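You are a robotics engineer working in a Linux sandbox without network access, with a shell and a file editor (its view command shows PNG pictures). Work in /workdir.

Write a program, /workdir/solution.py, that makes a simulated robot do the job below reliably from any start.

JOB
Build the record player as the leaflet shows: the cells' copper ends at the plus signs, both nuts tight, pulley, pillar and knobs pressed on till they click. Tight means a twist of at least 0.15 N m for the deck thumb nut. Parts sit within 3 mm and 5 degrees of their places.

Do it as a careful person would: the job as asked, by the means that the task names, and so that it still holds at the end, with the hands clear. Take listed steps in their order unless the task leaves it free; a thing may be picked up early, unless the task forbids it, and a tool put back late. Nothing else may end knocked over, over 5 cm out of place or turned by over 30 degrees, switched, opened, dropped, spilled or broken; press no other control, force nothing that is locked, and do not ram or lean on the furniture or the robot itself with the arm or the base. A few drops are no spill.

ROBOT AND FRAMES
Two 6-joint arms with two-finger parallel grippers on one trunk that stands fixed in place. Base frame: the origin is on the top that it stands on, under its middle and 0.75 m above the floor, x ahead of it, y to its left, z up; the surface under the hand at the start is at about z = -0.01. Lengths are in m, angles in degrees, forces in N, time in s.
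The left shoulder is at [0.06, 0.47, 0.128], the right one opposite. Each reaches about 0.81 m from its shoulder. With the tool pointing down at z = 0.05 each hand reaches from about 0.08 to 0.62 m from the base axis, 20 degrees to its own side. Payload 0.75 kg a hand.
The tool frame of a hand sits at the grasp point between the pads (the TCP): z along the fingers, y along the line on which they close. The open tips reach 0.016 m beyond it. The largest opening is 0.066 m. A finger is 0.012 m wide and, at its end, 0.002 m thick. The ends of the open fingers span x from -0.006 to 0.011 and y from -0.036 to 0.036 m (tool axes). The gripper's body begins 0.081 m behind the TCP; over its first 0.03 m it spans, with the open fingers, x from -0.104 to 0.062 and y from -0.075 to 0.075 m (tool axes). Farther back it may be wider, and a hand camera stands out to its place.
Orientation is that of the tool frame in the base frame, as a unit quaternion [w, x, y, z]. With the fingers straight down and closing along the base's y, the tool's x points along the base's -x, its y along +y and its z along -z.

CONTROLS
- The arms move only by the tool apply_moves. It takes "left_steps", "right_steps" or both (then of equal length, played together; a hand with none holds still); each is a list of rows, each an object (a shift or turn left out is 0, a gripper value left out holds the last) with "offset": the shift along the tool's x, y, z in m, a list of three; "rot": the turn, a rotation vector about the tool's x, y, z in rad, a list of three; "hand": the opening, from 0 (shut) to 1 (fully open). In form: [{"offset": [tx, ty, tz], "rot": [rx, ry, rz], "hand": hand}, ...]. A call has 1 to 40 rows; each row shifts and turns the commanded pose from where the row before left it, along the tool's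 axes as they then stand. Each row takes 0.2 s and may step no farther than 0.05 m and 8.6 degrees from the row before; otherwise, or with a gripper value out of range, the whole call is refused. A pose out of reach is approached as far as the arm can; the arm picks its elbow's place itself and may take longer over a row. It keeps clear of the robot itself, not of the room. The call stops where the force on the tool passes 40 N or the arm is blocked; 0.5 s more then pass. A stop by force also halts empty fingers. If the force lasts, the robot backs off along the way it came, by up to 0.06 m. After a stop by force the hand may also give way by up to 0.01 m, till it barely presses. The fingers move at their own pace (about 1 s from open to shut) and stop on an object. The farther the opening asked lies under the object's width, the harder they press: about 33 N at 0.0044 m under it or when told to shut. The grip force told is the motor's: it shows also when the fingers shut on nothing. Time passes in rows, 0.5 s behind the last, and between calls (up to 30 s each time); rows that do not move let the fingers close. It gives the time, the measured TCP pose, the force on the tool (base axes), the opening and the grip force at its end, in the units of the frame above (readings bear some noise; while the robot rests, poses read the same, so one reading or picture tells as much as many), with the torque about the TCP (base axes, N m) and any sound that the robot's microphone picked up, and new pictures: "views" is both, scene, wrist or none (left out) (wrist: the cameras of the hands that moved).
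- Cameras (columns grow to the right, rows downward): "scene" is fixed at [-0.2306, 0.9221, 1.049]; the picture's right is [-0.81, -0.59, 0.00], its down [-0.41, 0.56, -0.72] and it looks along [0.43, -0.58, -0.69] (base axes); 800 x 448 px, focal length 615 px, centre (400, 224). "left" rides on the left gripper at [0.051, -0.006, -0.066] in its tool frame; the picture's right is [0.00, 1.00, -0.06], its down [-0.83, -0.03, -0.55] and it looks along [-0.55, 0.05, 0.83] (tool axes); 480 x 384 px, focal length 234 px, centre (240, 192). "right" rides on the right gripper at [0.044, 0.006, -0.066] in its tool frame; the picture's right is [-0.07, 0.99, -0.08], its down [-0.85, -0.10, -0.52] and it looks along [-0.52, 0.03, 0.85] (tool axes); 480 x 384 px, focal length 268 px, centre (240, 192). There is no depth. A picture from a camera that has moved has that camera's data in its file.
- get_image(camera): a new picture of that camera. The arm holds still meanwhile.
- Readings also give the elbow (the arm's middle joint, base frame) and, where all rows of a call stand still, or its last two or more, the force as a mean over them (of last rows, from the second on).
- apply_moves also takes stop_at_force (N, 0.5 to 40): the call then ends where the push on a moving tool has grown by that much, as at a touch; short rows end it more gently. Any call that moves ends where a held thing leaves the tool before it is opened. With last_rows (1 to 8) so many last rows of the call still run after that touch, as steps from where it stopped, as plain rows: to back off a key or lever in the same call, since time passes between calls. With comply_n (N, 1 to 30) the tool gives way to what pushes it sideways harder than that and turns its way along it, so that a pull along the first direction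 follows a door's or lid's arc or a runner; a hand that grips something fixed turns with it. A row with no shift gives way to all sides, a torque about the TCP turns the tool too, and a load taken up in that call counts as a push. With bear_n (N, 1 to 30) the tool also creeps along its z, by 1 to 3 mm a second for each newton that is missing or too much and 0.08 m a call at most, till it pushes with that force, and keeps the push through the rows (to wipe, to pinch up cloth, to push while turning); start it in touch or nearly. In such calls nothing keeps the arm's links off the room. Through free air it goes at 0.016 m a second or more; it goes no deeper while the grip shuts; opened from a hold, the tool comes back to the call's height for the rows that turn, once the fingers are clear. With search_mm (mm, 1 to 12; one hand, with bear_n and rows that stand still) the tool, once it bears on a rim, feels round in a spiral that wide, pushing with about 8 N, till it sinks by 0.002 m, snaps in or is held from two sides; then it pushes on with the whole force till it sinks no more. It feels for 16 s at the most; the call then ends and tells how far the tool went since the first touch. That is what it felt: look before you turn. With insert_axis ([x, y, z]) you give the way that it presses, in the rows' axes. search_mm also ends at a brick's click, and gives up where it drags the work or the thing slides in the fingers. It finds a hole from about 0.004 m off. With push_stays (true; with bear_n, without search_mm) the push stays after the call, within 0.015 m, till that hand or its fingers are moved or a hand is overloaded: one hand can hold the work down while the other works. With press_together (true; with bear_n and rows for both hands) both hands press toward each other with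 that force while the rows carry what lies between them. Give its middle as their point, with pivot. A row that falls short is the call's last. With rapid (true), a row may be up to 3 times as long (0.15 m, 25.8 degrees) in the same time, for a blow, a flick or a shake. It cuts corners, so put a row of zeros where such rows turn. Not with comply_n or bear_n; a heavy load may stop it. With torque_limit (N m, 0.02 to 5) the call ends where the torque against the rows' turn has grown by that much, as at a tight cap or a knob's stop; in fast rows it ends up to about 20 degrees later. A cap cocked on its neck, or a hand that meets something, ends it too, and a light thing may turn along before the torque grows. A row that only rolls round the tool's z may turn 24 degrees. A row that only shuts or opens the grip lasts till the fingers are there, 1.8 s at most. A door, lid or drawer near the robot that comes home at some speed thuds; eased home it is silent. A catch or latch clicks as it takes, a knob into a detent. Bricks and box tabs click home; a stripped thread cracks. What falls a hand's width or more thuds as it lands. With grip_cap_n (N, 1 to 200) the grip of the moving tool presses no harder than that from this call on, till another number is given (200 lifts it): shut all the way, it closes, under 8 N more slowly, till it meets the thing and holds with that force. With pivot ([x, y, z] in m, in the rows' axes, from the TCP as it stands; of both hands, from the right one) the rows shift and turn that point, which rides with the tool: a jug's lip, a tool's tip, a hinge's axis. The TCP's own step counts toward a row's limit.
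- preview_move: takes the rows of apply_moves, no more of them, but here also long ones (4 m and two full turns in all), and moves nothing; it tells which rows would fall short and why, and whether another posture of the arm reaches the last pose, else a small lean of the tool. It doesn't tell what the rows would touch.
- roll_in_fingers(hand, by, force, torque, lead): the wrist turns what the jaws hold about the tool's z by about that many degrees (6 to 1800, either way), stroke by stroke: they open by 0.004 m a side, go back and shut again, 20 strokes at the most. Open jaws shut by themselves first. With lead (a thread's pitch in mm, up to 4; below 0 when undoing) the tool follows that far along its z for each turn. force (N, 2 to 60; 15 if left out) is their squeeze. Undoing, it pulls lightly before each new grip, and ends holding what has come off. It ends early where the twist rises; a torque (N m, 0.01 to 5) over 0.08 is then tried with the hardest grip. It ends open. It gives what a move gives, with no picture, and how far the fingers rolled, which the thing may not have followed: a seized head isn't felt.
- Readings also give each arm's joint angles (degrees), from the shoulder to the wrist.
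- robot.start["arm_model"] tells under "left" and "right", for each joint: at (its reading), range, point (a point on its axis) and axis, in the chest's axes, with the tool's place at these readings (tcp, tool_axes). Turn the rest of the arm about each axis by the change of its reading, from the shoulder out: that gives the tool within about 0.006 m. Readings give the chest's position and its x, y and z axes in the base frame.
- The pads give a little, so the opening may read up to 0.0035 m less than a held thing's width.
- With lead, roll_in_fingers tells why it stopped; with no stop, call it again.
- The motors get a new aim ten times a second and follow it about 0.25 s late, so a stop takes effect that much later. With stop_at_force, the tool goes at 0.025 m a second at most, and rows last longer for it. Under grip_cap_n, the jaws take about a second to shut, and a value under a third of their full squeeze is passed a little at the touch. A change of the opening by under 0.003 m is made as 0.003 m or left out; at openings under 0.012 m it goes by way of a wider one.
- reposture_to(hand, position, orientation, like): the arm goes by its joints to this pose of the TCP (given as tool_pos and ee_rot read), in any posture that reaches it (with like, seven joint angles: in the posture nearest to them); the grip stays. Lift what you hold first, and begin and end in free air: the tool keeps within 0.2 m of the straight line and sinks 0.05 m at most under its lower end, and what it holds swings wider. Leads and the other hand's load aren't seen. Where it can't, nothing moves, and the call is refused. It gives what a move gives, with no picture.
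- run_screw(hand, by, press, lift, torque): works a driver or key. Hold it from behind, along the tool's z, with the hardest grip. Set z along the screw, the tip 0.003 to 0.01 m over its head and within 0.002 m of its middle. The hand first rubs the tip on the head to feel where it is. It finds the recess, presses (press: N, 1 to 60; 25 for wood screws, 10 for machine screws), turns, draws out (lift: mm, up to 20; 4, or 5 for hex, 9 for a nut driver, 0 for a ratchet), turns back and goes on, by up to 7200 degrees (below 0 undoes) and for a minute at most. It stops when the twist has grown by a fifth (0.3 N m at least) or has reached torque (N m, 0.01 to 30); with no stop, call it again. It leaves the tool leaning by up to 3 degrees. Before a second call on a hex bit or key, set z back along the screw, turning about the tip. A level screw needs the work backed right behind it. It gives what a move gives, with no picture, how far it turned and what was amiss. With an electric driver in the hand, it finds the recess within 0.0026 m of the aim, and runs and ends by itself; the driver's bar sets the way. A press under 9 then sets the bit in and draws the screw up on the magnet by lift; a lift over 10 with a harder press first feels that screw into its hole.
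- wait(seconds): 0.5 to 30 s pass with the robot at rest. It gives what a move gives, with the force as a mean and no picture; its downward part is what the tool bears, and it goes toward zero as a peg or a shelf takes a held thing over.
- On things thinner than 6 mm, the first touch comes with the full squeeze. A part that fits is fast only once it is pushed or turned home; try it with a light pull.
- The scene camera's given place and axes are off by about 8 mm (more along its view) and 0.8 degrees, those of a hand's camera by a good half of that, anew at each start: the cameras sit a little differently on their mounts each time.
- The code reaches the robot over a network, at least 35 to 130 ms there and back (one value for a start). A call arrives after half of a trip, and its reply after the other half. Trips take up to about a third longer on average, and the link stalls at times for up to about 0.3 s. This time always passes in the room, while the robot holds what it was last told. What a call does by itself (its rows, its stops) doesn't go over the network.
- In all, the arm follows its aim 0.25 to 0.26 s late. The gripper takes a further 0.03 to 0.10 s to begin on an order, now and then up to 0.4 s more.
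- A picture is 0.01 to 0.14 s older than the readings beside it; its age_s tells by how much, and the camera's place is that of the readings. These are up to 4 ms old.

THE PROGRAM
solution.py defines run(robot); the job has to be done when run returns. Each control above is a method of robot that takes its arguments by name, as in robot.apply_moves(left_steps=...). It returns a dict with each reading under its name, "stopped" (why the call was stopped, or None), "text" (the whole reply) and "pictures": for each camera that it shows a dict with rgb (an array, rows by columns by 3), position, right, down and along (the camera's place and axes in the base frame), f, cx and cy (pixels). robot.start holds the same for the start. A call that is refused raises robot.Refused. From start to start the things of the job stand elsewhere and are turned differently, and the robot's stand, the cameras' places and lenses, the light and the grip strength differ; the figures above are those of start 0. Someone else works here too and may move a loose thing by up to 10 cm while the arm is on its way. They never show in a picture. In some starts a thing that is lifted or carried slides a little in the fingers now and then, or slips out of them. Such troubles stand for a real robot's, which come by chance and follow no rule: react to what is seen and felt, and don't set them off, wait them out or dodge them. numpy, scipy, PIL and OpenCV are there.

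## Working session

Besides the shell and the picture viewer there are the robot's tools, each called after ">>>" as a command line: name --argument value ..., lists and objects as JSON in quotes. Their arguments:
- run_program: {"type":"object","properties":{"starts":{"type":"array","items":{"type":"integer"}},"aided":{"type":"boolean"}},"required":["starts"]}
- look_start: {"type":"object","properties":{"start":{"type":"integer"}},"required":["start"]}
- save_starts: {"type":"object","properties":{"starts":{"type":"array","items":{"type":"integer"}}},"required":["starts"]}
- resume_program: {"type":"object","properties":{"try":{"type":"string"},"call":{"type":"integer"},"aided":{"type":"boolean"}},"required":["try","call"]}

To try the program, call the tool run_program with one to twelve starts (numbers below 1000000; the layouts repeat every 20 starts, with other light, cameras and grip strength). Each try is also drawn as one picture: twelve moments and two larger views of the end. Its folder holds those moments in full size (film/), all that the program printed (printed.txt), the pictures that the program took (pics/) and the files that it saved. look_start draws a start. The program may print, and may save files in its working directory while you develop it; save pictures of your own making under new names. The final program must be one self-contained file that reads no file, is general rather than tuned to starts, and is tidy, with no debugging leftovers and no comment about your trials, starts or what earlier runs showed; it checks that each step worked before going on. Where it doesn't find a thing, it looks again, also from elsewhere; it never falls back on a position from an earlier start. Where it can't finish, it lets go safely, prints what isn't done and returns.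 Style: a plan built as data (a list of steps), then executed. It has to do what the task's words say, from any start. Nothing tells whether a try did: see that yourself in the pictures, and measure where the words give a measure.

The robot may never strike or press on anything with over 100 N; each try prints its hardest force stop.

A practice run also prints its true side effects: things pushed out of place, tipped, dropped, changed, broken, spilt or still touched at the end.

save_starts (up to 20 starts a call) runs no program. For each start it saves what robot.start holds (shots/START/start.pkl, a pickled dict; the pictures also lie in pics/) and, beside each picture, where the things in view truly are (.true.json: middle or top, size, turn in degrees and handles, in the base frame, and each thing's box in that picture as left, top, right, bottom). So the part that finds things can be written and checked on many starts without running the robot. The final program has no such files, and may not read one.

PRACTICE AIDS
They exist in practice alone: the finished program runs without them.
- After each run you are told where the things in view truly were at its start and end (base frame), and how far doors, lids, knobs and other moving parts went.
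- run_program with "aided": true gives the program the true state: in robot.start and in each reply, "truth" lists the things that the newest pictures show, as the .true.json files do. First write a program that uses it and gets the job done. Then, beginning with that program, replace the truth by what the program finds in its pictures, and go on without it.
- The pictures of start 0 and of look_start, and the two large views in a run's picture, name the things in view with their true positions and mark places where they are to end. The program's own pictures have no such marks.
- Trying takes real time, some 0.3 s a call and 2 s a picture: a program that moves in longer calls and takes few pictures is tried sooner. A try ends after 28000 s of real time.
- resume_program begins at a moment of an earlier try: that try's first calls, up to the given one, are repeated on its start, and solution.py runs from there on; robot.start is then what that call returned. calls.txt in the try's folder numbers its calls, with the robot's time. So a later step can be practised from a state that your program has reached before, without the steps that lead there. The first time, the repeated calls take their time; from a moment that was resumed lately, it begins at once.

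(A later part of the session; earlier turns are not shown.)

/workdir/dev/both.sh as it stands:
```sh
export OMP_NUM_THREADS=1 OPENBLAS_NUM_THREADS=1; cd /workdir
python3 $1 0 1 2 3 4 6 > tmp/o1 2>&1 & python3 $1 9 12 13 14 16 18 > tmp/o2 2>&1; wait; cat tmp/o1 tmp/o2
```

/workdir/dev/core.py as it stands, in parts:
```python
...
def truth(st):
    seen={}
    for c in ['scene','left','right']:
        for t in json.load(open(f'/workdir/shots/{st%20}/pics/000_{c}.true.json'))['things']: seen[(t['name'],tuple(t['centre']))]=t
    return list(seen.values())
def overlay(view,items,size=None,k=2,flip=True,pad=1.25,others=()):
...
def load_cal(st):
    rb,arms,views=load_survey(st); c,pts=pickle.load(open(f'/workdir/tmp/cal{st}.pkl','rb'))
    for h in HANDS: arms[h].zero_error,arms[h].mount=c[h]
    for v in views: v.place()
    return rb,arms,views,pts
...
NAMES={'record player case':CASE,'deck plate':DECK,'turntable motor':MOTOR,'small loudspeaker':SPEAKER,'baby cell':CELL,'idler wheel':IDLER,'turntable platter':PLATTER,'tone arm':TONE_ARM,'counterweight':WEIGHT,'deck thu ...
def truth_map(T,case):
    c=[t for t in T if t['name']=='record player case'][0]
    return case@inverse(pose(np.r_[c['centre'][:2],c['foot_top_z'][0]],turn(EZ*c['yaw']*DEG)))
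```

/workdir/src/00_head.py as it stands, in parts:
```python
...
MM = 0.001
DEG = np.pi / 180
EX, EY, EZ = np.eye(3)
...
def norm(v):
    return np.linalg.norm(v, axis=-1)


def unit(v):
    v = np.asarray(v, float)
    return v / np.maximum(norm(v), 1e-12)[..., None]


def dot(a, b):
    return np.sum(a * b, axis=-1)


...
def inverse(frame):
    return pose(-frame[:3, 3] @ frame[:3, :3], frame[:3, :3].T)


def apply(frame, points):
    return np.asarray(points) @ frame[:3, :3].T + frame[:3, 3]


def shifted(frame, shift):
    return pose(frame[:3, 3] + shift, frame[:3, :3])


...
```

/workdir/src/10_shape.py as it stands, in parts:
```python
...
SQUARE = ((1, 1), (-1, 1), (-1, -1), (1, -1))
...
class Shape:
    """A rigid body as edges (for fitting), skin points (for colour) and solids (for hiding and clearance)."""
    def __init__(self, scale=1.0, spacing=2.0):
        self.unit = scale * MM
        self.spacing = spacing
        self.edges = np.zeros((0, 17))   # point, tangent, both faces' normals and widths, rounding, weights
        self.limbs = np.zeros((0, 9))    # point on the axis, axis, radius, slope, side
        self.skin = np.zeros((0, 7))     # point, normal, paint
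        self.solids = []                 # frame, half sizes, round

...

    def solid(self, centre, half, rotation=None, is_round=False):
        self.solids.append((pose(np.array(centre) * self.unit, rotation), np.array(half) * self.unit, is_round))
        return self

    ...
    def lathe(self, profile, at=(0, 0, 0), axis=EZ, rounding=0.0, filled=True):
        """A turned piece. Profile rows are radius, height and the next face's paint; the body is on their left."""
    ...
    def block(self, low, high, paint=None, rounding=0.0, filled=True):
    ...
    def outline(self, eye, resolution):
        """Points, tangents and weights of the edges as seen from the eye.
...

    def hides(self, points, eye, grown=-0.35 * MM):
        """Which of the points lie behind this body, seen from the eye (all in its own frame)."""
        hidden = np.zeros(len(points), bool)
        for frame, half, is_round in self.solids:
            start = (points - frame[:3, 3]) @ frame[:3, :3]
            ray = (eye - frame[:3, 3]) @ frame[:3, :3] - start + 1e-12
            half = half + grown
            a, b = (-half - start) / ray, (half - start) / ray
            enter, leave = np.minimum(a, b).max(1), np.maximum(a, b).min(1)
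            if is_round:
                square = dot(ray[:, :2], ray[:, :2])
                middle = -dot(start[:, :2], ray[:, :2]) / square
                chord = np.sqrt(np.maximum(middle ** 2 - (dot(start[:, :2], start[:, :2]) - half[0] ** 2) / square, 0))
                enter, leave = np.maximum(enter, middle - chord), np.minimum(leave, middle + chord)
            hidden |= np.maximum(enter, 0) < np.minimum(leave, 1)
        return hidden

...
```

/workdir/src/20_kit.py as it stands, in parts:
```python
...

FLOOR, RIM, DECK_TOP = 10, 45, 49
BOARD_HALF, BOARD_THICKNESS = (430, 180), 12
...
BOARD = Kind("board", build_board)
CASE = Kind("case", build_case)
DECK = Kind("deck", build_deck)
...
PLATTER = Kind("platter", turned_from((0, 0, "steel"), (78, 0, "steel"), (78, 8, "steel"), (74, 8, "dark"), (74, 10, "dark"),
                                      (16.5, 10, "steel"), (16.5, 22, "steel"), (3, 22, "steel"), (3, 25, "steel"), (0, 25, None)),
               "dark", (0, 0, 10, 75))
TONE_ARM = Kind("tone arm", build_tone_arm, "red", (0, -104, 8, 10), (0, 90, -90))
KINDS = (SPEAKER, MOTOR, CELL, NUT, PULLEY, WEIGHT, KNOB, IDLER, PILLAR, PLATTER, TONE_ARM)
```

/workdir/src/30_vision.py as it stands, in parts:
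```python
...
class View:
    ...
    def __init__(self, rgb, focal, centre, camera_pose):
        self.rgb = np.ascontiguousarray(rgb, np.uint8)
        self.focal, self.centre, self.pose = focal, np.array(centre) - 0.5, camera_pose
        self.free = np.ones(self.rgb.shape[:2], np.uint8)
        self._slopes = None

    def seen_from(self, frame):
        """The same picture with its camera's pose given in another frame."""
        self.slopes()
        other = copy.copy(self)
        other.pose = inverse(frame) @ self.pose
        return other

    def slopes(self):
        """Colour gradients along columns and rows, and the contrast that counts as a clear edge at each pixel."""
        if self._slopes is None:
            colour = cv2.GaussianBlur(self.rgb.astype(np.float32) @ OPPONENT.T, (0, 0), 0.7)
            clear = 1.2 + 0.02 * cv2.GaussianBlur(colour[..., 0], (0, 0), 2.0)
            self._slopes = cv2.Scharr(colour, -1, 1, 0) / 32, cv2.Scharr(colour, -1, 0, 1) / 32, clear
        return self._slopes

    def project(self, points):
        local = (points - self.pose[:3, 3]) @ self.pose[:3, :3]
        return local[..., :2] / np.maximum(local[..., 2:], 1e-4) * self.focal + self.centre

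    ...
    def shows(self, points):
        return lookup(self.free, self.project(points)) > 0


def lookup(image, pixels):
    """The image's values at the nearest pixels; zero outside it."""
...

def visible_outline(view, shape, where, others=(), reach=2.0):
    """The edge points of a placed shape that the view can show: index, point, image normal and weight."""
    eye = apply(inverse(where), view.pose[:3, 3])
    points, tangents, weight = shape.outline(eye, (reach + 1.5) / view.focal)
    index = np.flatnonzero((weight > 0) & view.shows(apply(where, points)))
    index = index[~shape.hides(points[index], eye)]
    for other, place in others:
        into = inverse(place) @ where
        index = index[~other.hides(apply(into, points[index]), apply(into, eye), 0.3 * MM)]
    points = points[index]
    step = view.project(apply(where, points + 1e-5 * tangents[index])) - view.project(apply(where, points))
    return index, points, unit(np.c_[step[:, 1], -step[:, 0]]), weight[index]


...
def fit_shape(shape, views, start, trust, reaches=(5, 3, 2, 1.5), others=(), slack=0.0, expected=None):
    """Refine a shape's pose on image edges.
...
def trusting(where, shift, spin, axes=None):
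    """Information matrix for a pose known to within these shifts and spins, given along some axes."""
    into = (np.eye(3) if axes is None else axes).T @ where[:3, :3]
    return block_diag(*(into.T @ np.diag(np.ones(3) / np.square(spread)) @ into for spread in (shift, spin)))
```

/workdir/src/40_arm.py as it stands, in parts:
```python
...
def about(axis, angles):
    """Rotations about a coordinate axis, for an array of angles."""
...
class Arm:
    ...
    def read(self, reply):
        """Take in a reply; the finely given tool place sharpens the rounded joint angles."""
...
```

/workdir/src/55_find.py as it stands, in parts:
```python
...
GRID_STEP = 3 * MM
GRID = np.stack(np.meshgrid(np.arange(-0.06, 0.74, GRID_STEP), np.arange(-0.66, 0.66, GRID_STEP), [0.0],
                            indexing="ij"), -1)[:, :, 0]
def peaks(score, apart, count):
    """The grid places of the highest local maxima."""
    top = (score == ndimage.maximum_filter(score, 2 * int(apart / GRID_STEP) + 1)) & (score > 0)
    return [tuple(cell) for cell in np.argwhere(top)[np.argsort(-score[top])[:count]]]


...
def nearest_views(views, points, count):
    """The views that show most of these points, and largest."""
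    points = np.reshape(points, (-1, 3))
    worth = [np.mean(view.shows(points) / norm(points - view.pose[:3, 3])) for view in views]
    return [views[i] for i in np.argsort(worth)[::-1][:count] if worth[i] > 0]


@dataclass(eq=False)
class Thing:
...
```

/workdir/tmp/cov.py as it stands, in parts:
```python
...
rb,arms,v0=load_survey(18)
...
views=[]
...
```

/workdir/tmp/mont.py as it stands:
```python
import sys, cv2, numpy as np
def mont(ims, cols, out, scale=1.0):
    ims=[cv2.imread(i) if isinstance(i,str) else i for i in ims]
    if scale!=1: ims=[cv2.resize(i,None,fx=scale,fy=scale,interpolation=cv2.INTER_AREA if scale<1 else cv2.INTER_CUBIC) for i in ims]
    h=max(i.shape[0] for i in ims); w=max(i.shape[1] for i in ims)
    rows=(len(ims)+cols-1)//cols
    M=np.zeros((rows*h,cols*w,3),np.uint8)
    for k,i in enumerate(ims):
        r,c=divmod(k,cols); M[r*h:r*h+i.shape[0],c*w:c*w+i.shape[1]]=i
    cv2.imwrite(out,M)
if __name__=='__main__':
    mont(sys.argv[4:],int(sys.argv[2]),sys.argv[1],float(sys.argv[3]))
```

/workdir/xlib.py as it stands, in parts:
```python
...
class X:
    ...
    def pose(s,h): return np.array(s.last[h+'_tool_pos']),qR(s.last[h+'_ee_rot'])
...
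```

```bash
cd /workdir && python3 - <<'EOF'
s=open('src/20_kit.py').read()
s=s.replace('''FLOOR, RIM, DECK_TOP''','''# Colours against the board's grey: log red/green, log blue/green and log brightness; means, then spreads.
PAINTS = {
    "grey": ((0.0, 0.0, 0.0), (0.05, 0.05, 0.25)),
    "cream": ((0.06, -0.15, 0.55), (0.05, 0.06, 0.2)),
    "wood": ((0.43, -0.42, -0.1), (0.08, 0.12, 0.3)),
    "pine": ((0.29, -0.47, -0.3), (0.08, 0.1, 0.4)),
    "black": ((0.05, -0.06, -1.0), (0.06, 0.09, 0.4)),
    "dark": ((0.03, -0.03, -0.75), (0.05, 0.06, 0.3)),
    "steel": ((0.05, -0.06, 0.2), (0.06, 0.08, 0.45)),
    "brass": ((0.27, -0.85, -0.3), (0.08, 0.22, 0.35)),
    "copper": ((0.58, -0.62, -0.5), (0.12, 0.2, 0.35)),
    "brown": ((0.28, -0.18, -0.65), (0.09, 0.1, 0.35)),
    "red": ((0.82, -0.07, -0.35), (0.24, 0.13, 0.35)),
    "teal": ((-0.53, -0.02, -0.25), (0.14, 0.08, 0.35)),
    "blue": ((-0.1, 0.3, -0.8), (0.1, 0.14, 0.35)),
}

FLOOR, RIM, DECK_TOP''',1)
open('src/20_kit.py','w').write(s)
s=open('src/30_vision.py').read()
s=s.replace('''        self._slopes = None

''','''        self.memo = {}

''',1)
s=s.replace('''        self.slopes()
        other = copy''','''        other = copy''')
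s=s.replace('''        if self._slopes is None:
''','''        if "slopes" not in self.memo:
''').replace("self._slopes = cv2","self.memo[\"slopes\"] = cv2").replace('''        return self._slopes
''','''        return self.memo["slopes"]

    def edge_field(self):
        """The edges, widened a little, as vectors of twice their normal's direction."""
        if "field" not in self.memo:
            by_column, by_row, clear = self.slopes()
            doubled = ((by_column + 1j * by_row) ** 2).sum(-1)
            self.memo["field"] = ndimage.gaussian_filter(doubled / (abs(doubled) + 1.5 * clear ** 2), 0.7)
        return self.memo["field"]
''')
open('src/30_vision.py','w').write(s)
s=open('src/55_find.py').read()
i=s.index('@dataclass(eq=False)')
s=s[:i]+'''class Palette:
    """Tells how surely a pixel shows a paint rather than the usual colours of the workplace."""

    LOW, STEP, SIZE = np.array([-1.1, -1.7, -2.2]), np.array([0.06, 0.06, 0.15]), (46, 46, 24)

    def __init__(self, views, board_points, table_points):
        def colours(view, points):
            return lookup(view.rgb, view.project(points[view.shows(points)]))

        self.grey = {arm: np.median(np.vstack([colours(view, board_points) for view in views if view.arm is arm]), 0)
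                     for arm in {view.arm for view in views}}
        seen = np.concatenate([self.bins(colours(view, table_points), view.arm) for view in views])
        usual = ndimage.gaussian_filter(np.bincount(seen, minlength=np.prod(self.SIZE)).reshape(self.SIZE) / len(seen), 0.7)
        centres = self.LOW + self.STEP * np.indices(self.SIZE).reshape(3, -1).T
        self.odds = np.array([np.exp(-0.5 * norm((centres - mean) / spread) ** 2) for mean, spread in PAINTS.values()])
        self.odds /= self.odds.sum(1, keepdims=True)
        self.odds = (self.odds / (self.odds + 2 * usual.ravel() + 2e-5)).astype(np.float32)

    def bins(self, rgb, arm):
        tint = np.log(rgb / self.grey[arm] + 0.06) @ np.array([[1, -1, 0], [0, -1, 1], [1 / 3] * 3]).T
        index = np.rint((tint - self.LOW) / self.STEP).astype(int)
        return np.ravel_multi_index(tuple(np.moveaxis(index, -1, 0)), self.SIZE, mode="clip").astype(np.uint16)

    def sureness(self, view, pixels, paint):
        if "bins" not in view.memo:
            view.memo["bins"] = self.bins(cv2.GaussianBlur(view.rgb, (0, 0), 0.7), view.arm)
        return self.odds[paint, lookup(view.memo["bins"], pixels)]


def likely_places(kind, views, palette, ground, allowed, count):
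    """Grid places at which most views show a patch of this kind's colour."""
    size, paint = kind.mark[3] * MM / GRID_STEP, list(PAINTS).index(kind.paint)
    points = GRID + (ground + min(kind.mark[3], 13) * MM)[..., None] * EZ
    total, weight = 0.0, 3.0
    for view in views:
        pixels = view.project(points)
        shown = lookup(view.free, pixels)
        sure = palette.sureness(view, pixels, paint) * shown
        worth = shown * np.maximum(1 / norm(points - view.pose[:3, 3]) ** 2 - 4, 0)
        total += worth * (cv2.GaussianBlur(sure, (0, 0), 0.55 * size) - cv2.GaussianBlur(sure, (0, 0), 1.4 * size))
        weight += worth
    return [points[cell] for cell in peaks(total / weight * allowed - 0.02, 1.2 * kind.mark[3] * MM, count)]


def likeness(shape, views, palette, where, shifts=np.zeros((1, 3)), others=()):
    """For each shift of the pose, how well the edges and how well the colours agree with the views (0 to 1)."""
    edges, edge_count, colours, colour_count = np.zeros(len(shifts)), 5.0, np.zeros(len(shifts)), 2.0
    middle = apply(where, shape.middle)
    for view in views:
        moves = (view.project(middle + shifts) - view.project(middle))[:, None]
        _, points, normals, weight = visible_outline(view, shape, where, others)
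        found = lookup(view.edge_field(), view.project(apply(where, points)) + moves)
        edges, edge_count = edges + (found * (normals @ (1, -1j)) ** 2).real @ weight, edge_count + weight.sum()
        eye = apply(inverse(where), view.pose[:3, 3])
        facing = dot(unit(eye - shape.skin[:, :3]), shape.skin[:, 3:6])
        index = unhidden(view, shape, where, shape.skin[:, :3], (facing > 0.3) & (shape.skin[:, 6] != STEEL), others)
        pixels = view.project(apply(where, shape.skin[index, :3])) + moves
        colours += palette.sureness(view, pixels, shape.skin[index, 6].astype(int)) @ facing[index]
        colour_count += facing[index].sum()
    return edges / edge_count, colours / colour_count


def stances(kind):
    """The rotations to try for a loose part."""
    for tilt in np.radians(kind.tilts):
        count = 120 if kind is TONE_ARM else 1 + int(17 * abs(np.sin(tilt)))
        yield from about(2, np.arange(count) * 2 * np.pi / count) @ about(1, tilt)


def recognise(kind, shape, views, palette, place, floors, others=()):
    """The best pose of a loose part whose mark is near this place, and a score for it."""
    steps = np.arange(-4, 5) * 1.8 * MM
    lifts = np.arange(min(floors), max(floors) + 4 * MM, 3 * MM)
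    shifts = np.array(list(itertools.product(steps, steps, lifts)))
    guesses = []
    for rotation in stances(kind):
        origin = place - rotation @ kind.mark[:3] * shape.unit
        where = pose((*origin[:2], -(shape.skin[:, :3] @ rotation[2]).min()), rotation)
        edges, colours = likeness(shape, views[:4], palette, shifted(where, lifts[0] * EZ), shifts - lifts[0] * EZ, others)
        score = edges + 0.4 * colours
        guesses.append((score.max(), shifted(where, shifts[score.argmax()])))
    guesses.sort(key=lambda guess: -guess[0])
    return max((refine(shape, views, palette, where, others) for _, where in guesses[:4]), key=lambda found: found[0])


def refine(shape, views, palette, where, others=()):
    fit = fit_shape(shape, views, where, trusting(where, 3 * MM, 6 * DEG), (3, 2.5, 2, 1.5), others, 0.6 * MM)
    colours = likeness(shape, views, palette, fit.pose, others=others)[1][0]
    return fit.support * np.sqrt(colours), fit.pose


STEEL = list(PAINTS).index("steel")


'''+s[i:]
open('src/55_find.py','w').write(s)
s=open('src/30_vision.py').read()
i=s.index('def visible_outline'); j=s.index("    points = points[index]\n")
s=s[:i]+'''def unhidden(view, shape, where, points, wanted, others):
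    """The numbers of those wanted points of a placed shape that nothing hides from the view."""
    eye = apply(inverse(where), view.pose[:3, 3])
    index = np.flatnonzero(wanted & view.shows(apply(where, points)))
    index = index[~shape.hides(points[index], eye)]
    for other, place in others:
        into = inverse(place) @ where
        index = index[~other.hides(apply(into, points[index]), apply(into, eye))]
    return index


def visible_outline(view, shape, where, others=(), reach=2.0):
    """The edge points of a placed shape that the view can show: index, point, image normal and weight."""
    points, tangents, weight = shape.outline(apply(inverse(where), view.pose[:3, 3]), (reach + 1.5) / view.focal)
    index = unhidden(view, shape, where, points, weight > 0, others)
'''+s[j:]
open('src/30_vision.py','w').write(s)

# vectorised hides
s=open('src/10_shape.py').read()
i=s.index('    def hides('); 
s=s[:i]+'''    def hides(self, points, eye):
        """Which of the points lie behind this body, seen from the eye (all in its own frame)."""
        centre, axes, half, is_round = (np.array(column) for column in zip(*self.solids))
        start = (points - centre[:, None]) @ axes
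        ray = (eye - centre[:, None]) @ axes - start + 1e-12
        half = half[:, None] - 0.35 * MM
        a, b = (-half - start) / ray, (half - start) / ray
        enter, leave = np.maximum(np.minimum(a, b).max(-1), 0), np.minimum(np.maximum(a, b).min(-1), 1)
        start, ray = start[..., :2], ray[..., :2]
        nearest = np.clip(-dot(start, ray) / dot(ray, ray), enter, leave)
        beside = is_round[:, None] & (norm(start + nearest[..., None] * ray) > half[..., 0])
        return ((enter < leave) & ~beside).any(0)

    def distance(self, points):
        """Signed distance from points in this body's frame to its solids."""
        nearest = np.full(points.shape[:-1], np.inf)
        for centre, axes, half, is_round in self.solids:
            local = abs((points - centre) @ axes)
            gap = np.stack([norm(local[..., :2]), local[..., 2]], -1) - half[1:] if is_round else local - half
            nearest = np.minimum(nearest, norm(np.maximum(gap, 0)) + np.minimum(gap.max(-1), 0))
        return nearest
'''
s=s.replace('''    def solid(self, centre, half, rotation=None, is_round=False):
        self.solids.append((pose(np.array(centre) * self.unit, rotation), np.array(half) * self.unit, is_round))''','''    def solid(self, centre, half, axes=np.eye(3), is_round=False):
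        self.solids.append((np.array(centre) * self.unit, axes, np.array(half) * self.unit, is_round))''').replace("# frame, half sizes, round","# centre, axes, half sizes, round")
open('src/10_shape.py','w').write(s)
EOF
sed -i '/^PAINTS=dict/d' dev/core.py
cat > src/58_scene.py <<'EOF'
# ---------------------------------------------------------------------------
# The scene: what is known of the workplace
# ---------------------------------------------------------------------------

class Scene:
    def __init__(self, scale, poses, views):
        self.scale = scale
        self.shapes = {kind: kind.build(Shape(scale)) for kind in (BOARD, CASE, DECK) + KINDS}
        self.case, self.deck, self.board = (Thing(kind, self.shapes[kind], where) for kind, where in zip((CASE, DECK, BOARD), poses))
        self.table = self.board.pose[2, 3] - BOARD_THICKNESS * MM * scale
        self.parts = []
        points = GRID + self.ground(GRID)[..., None] * EZ
        self.palette = Palette(views, points[abs(points[..., 2] - self.board.pose[2, 3]) < MM][::7], points[::3, ::3].reshape(-1, 3))

    def ground(self, points):
        """The height of what lies under these points."""
        height = np.full(np.shape(points)[:-1], self.table)
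        for thing, half, top in ((self.board, BOARD_HALF, 0), (self.case, (140, 100), FLOOR), (self.deck, (140, 100), 0)):
            inside = (abs(apply(inverse(thing.pose), points)[..., :2]) < np.multiply(half, thing.shape.unit)).all(-1)
            height = np.where(inside, np.maximum(height, thing.pose[2, 3] + top * thing.shape.unit), height)
        return height

    def candidates(self, kind, views, allowed, count):
        """Scored poses at which the views may show a part of this kind."""
        found = []
        for place in likely_places(kind, views, self.palette, self.ground(GRID), allowed, count):
            others = [(t.shape, t.pose) for t in (self.case, self.deck) if t.shape.distance(apply(inverse(t.pose), place)) < 0.05]
            clear = [view for view in views if not any(shape.hides(apply(inverse(where), [place]), apply(inverse(where), view.pose[:3, 3]))[0] for shape, where in others)]
            floors = self.ground(place + np.c_[SQUARE, np.zeros(4)] * 8 * MM)
            near = nearest_views(clear, place + np.c_[SQUARE, np.zeros(4)] * kind.mark[3] * MM, 5)
            if near:
                found.append(recognise(kind, self.shapes[kind], near, self.palette, place, floors, others))
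        return found
EOF
cat > dev/t_find.py <<'EOF'
exec(open('/workdir/dev/core.py').read())
for st in map(int,sys.argv[1:]):
    rb,arms,views,(pts,s,P)=load_cal(st); T=truth(st); M=truth_map(T,P[0]); sc=Scene(s,P,views); t0=time.time(); o=[]; keep=[]
    allowed=(norm(GRID[...,:2])>.07)&(norm(abs(GRID[...,:2])-(.05,.47))>.12)&(abs(apply(inverse(P[2]),GRID)[...,1]*np.sign(P[2][0,1])+.1)<.33)
    for k in KINDS:
        F=sc.candidates(k,views,allowed,8 if k.paint in('brass','dark','brown') and k is not PLATTER else 5 if k.paint=='red' else 3)
        C=[apply(M,t['centre']) for t in T if NAMES.get(t['name']) is k]; sh=sc.shapes[k]
        d=np.array([[norm(apply(p,sh.middle)-c) for c in C] for _,p in F]); S=np.array([f[0] for f in F])
        keep+=[(k.name,)+F[(S*(d[:,i]<.008)).argmax()] for i in range(len(C)) if (d[:,i]<.008).any()]
        o.append(k.name[:4]+' '+','.join('%d'%(100*(S*(d[:,i]<.008)).max()) for i in range(len(C)))+'/%d'%(100*(S*(d.min(1)>.008)).max()))
    print(st,'%.0fs'%(time.time()-t0),*o); pickle.dump(keep,open(f'/workdir/tmp/found{st}.pkl','wb'))
EOF
time bash dev/both.sh dev/t_find.py
```

```text
0 34s spea 48/22 moto 38/8 cell 62,69/21 nut 37,43/26 pull 26/53 coun 55/32 knob 37,41/13 idle 51/16 pill 32/20 plat 0/10 tone 45/16
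1 33s spea 69/18 moto 47/6 cell 75,72/0 nut 49,55/25 pull 33/50 coun 65/38 knob 54,45/28 idle 80/25 pill 47/18 plat 0/7 tone 47/16
2 32s spea 66/22 moto 46/11 cell 63,61/0 nut 51,57/30 pull 37/40 coun 47/37 knob 51,47/0 idle 72/32 pill 34/22 plat 0/15 tone 33/19
3 32s spea 51/20 moto 0/8 cell 74,64/0 nut 46,49/31 pull 44/42 coun 56/33 knob 45,52/0 idle 78/28 pill 42/23 plat 49/2 tone 37/19
4 31s spea 73/20 moto 0/10 cell 71,68/0 nut 65,63/37 pull 54/51 coun 62/39 knob 52,57/18 idle 89/23 pill 52/23 plat 57/10 tone 39/18
6 36s spea 71/20 moto 55/10 cell 69,70/0 nut 59,74/30 pull 50/41 coun 54/36 knob 42,55/15 idle 45/19 pill 59/16 plat 56/10 tone 39/17
9 35s spea 51/16 moto 54/8 cell 68,74/0 nut 47,61/25 pull 39/36 coun 50/36 knob 40,52/19 idle 84/20 pill 54/23 plat 0/14 tone 45/21
Traceback (most recent call last):
  File "/workdir/dev/t_find.py", line 10, in <module>
    o.append(k.name[:4]+' '+','.join('%d'%(100*(S*(d[:,i]<.008)).max()) for i in range(len(C)))+'/%d'%(100*(S*(d.min(1)>.008)).max()))
                                                                                                               ~~~~~^^^
ValueError: zero-size array to reduction operation minimum which has no identity
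real	3m18.914s
user	4m2.560s
sys	0m0.653s
```

```bash
cd /workdir && python3 - <<'EOF'
exec(open('/workdir/dev/core.py').read())
rb,arms,views,(pts,s,P)=load_cal(1)
im=rb.start['pictures']['scene']['rgb'][...,::-1]
base=Shape(1,4).block((-102,-102,0),(102,102,20),'black').lathe([(0,20,'black'),(65,20,'black'),(65,80,'black'),(0,80,None)])
mast=Shape(1,4).lathe([(0,0,'black'),(45,0,'black'),(45,40,'black'),(0,40,None)])
ims=[]
for c,sh in(((.06,-.47,0),base),((0,0,0),mast)):
    for v in nearest_views(views,apply(pose(c),sh.edges[:,:3]),3 if sh is base else 1): ims.append(overlay(v,[(sh,pose(c))],k=1))
ims=[(255*(i/255.)**.6).astype(np.uint8) for i in ims]
mont(ims+[cv2.resize(im[:,:560],(480,384)),cv2.resize(im[:,240:],(480,384))],3,'tmp/a.png')
EOF
```

```text
(no output)
```

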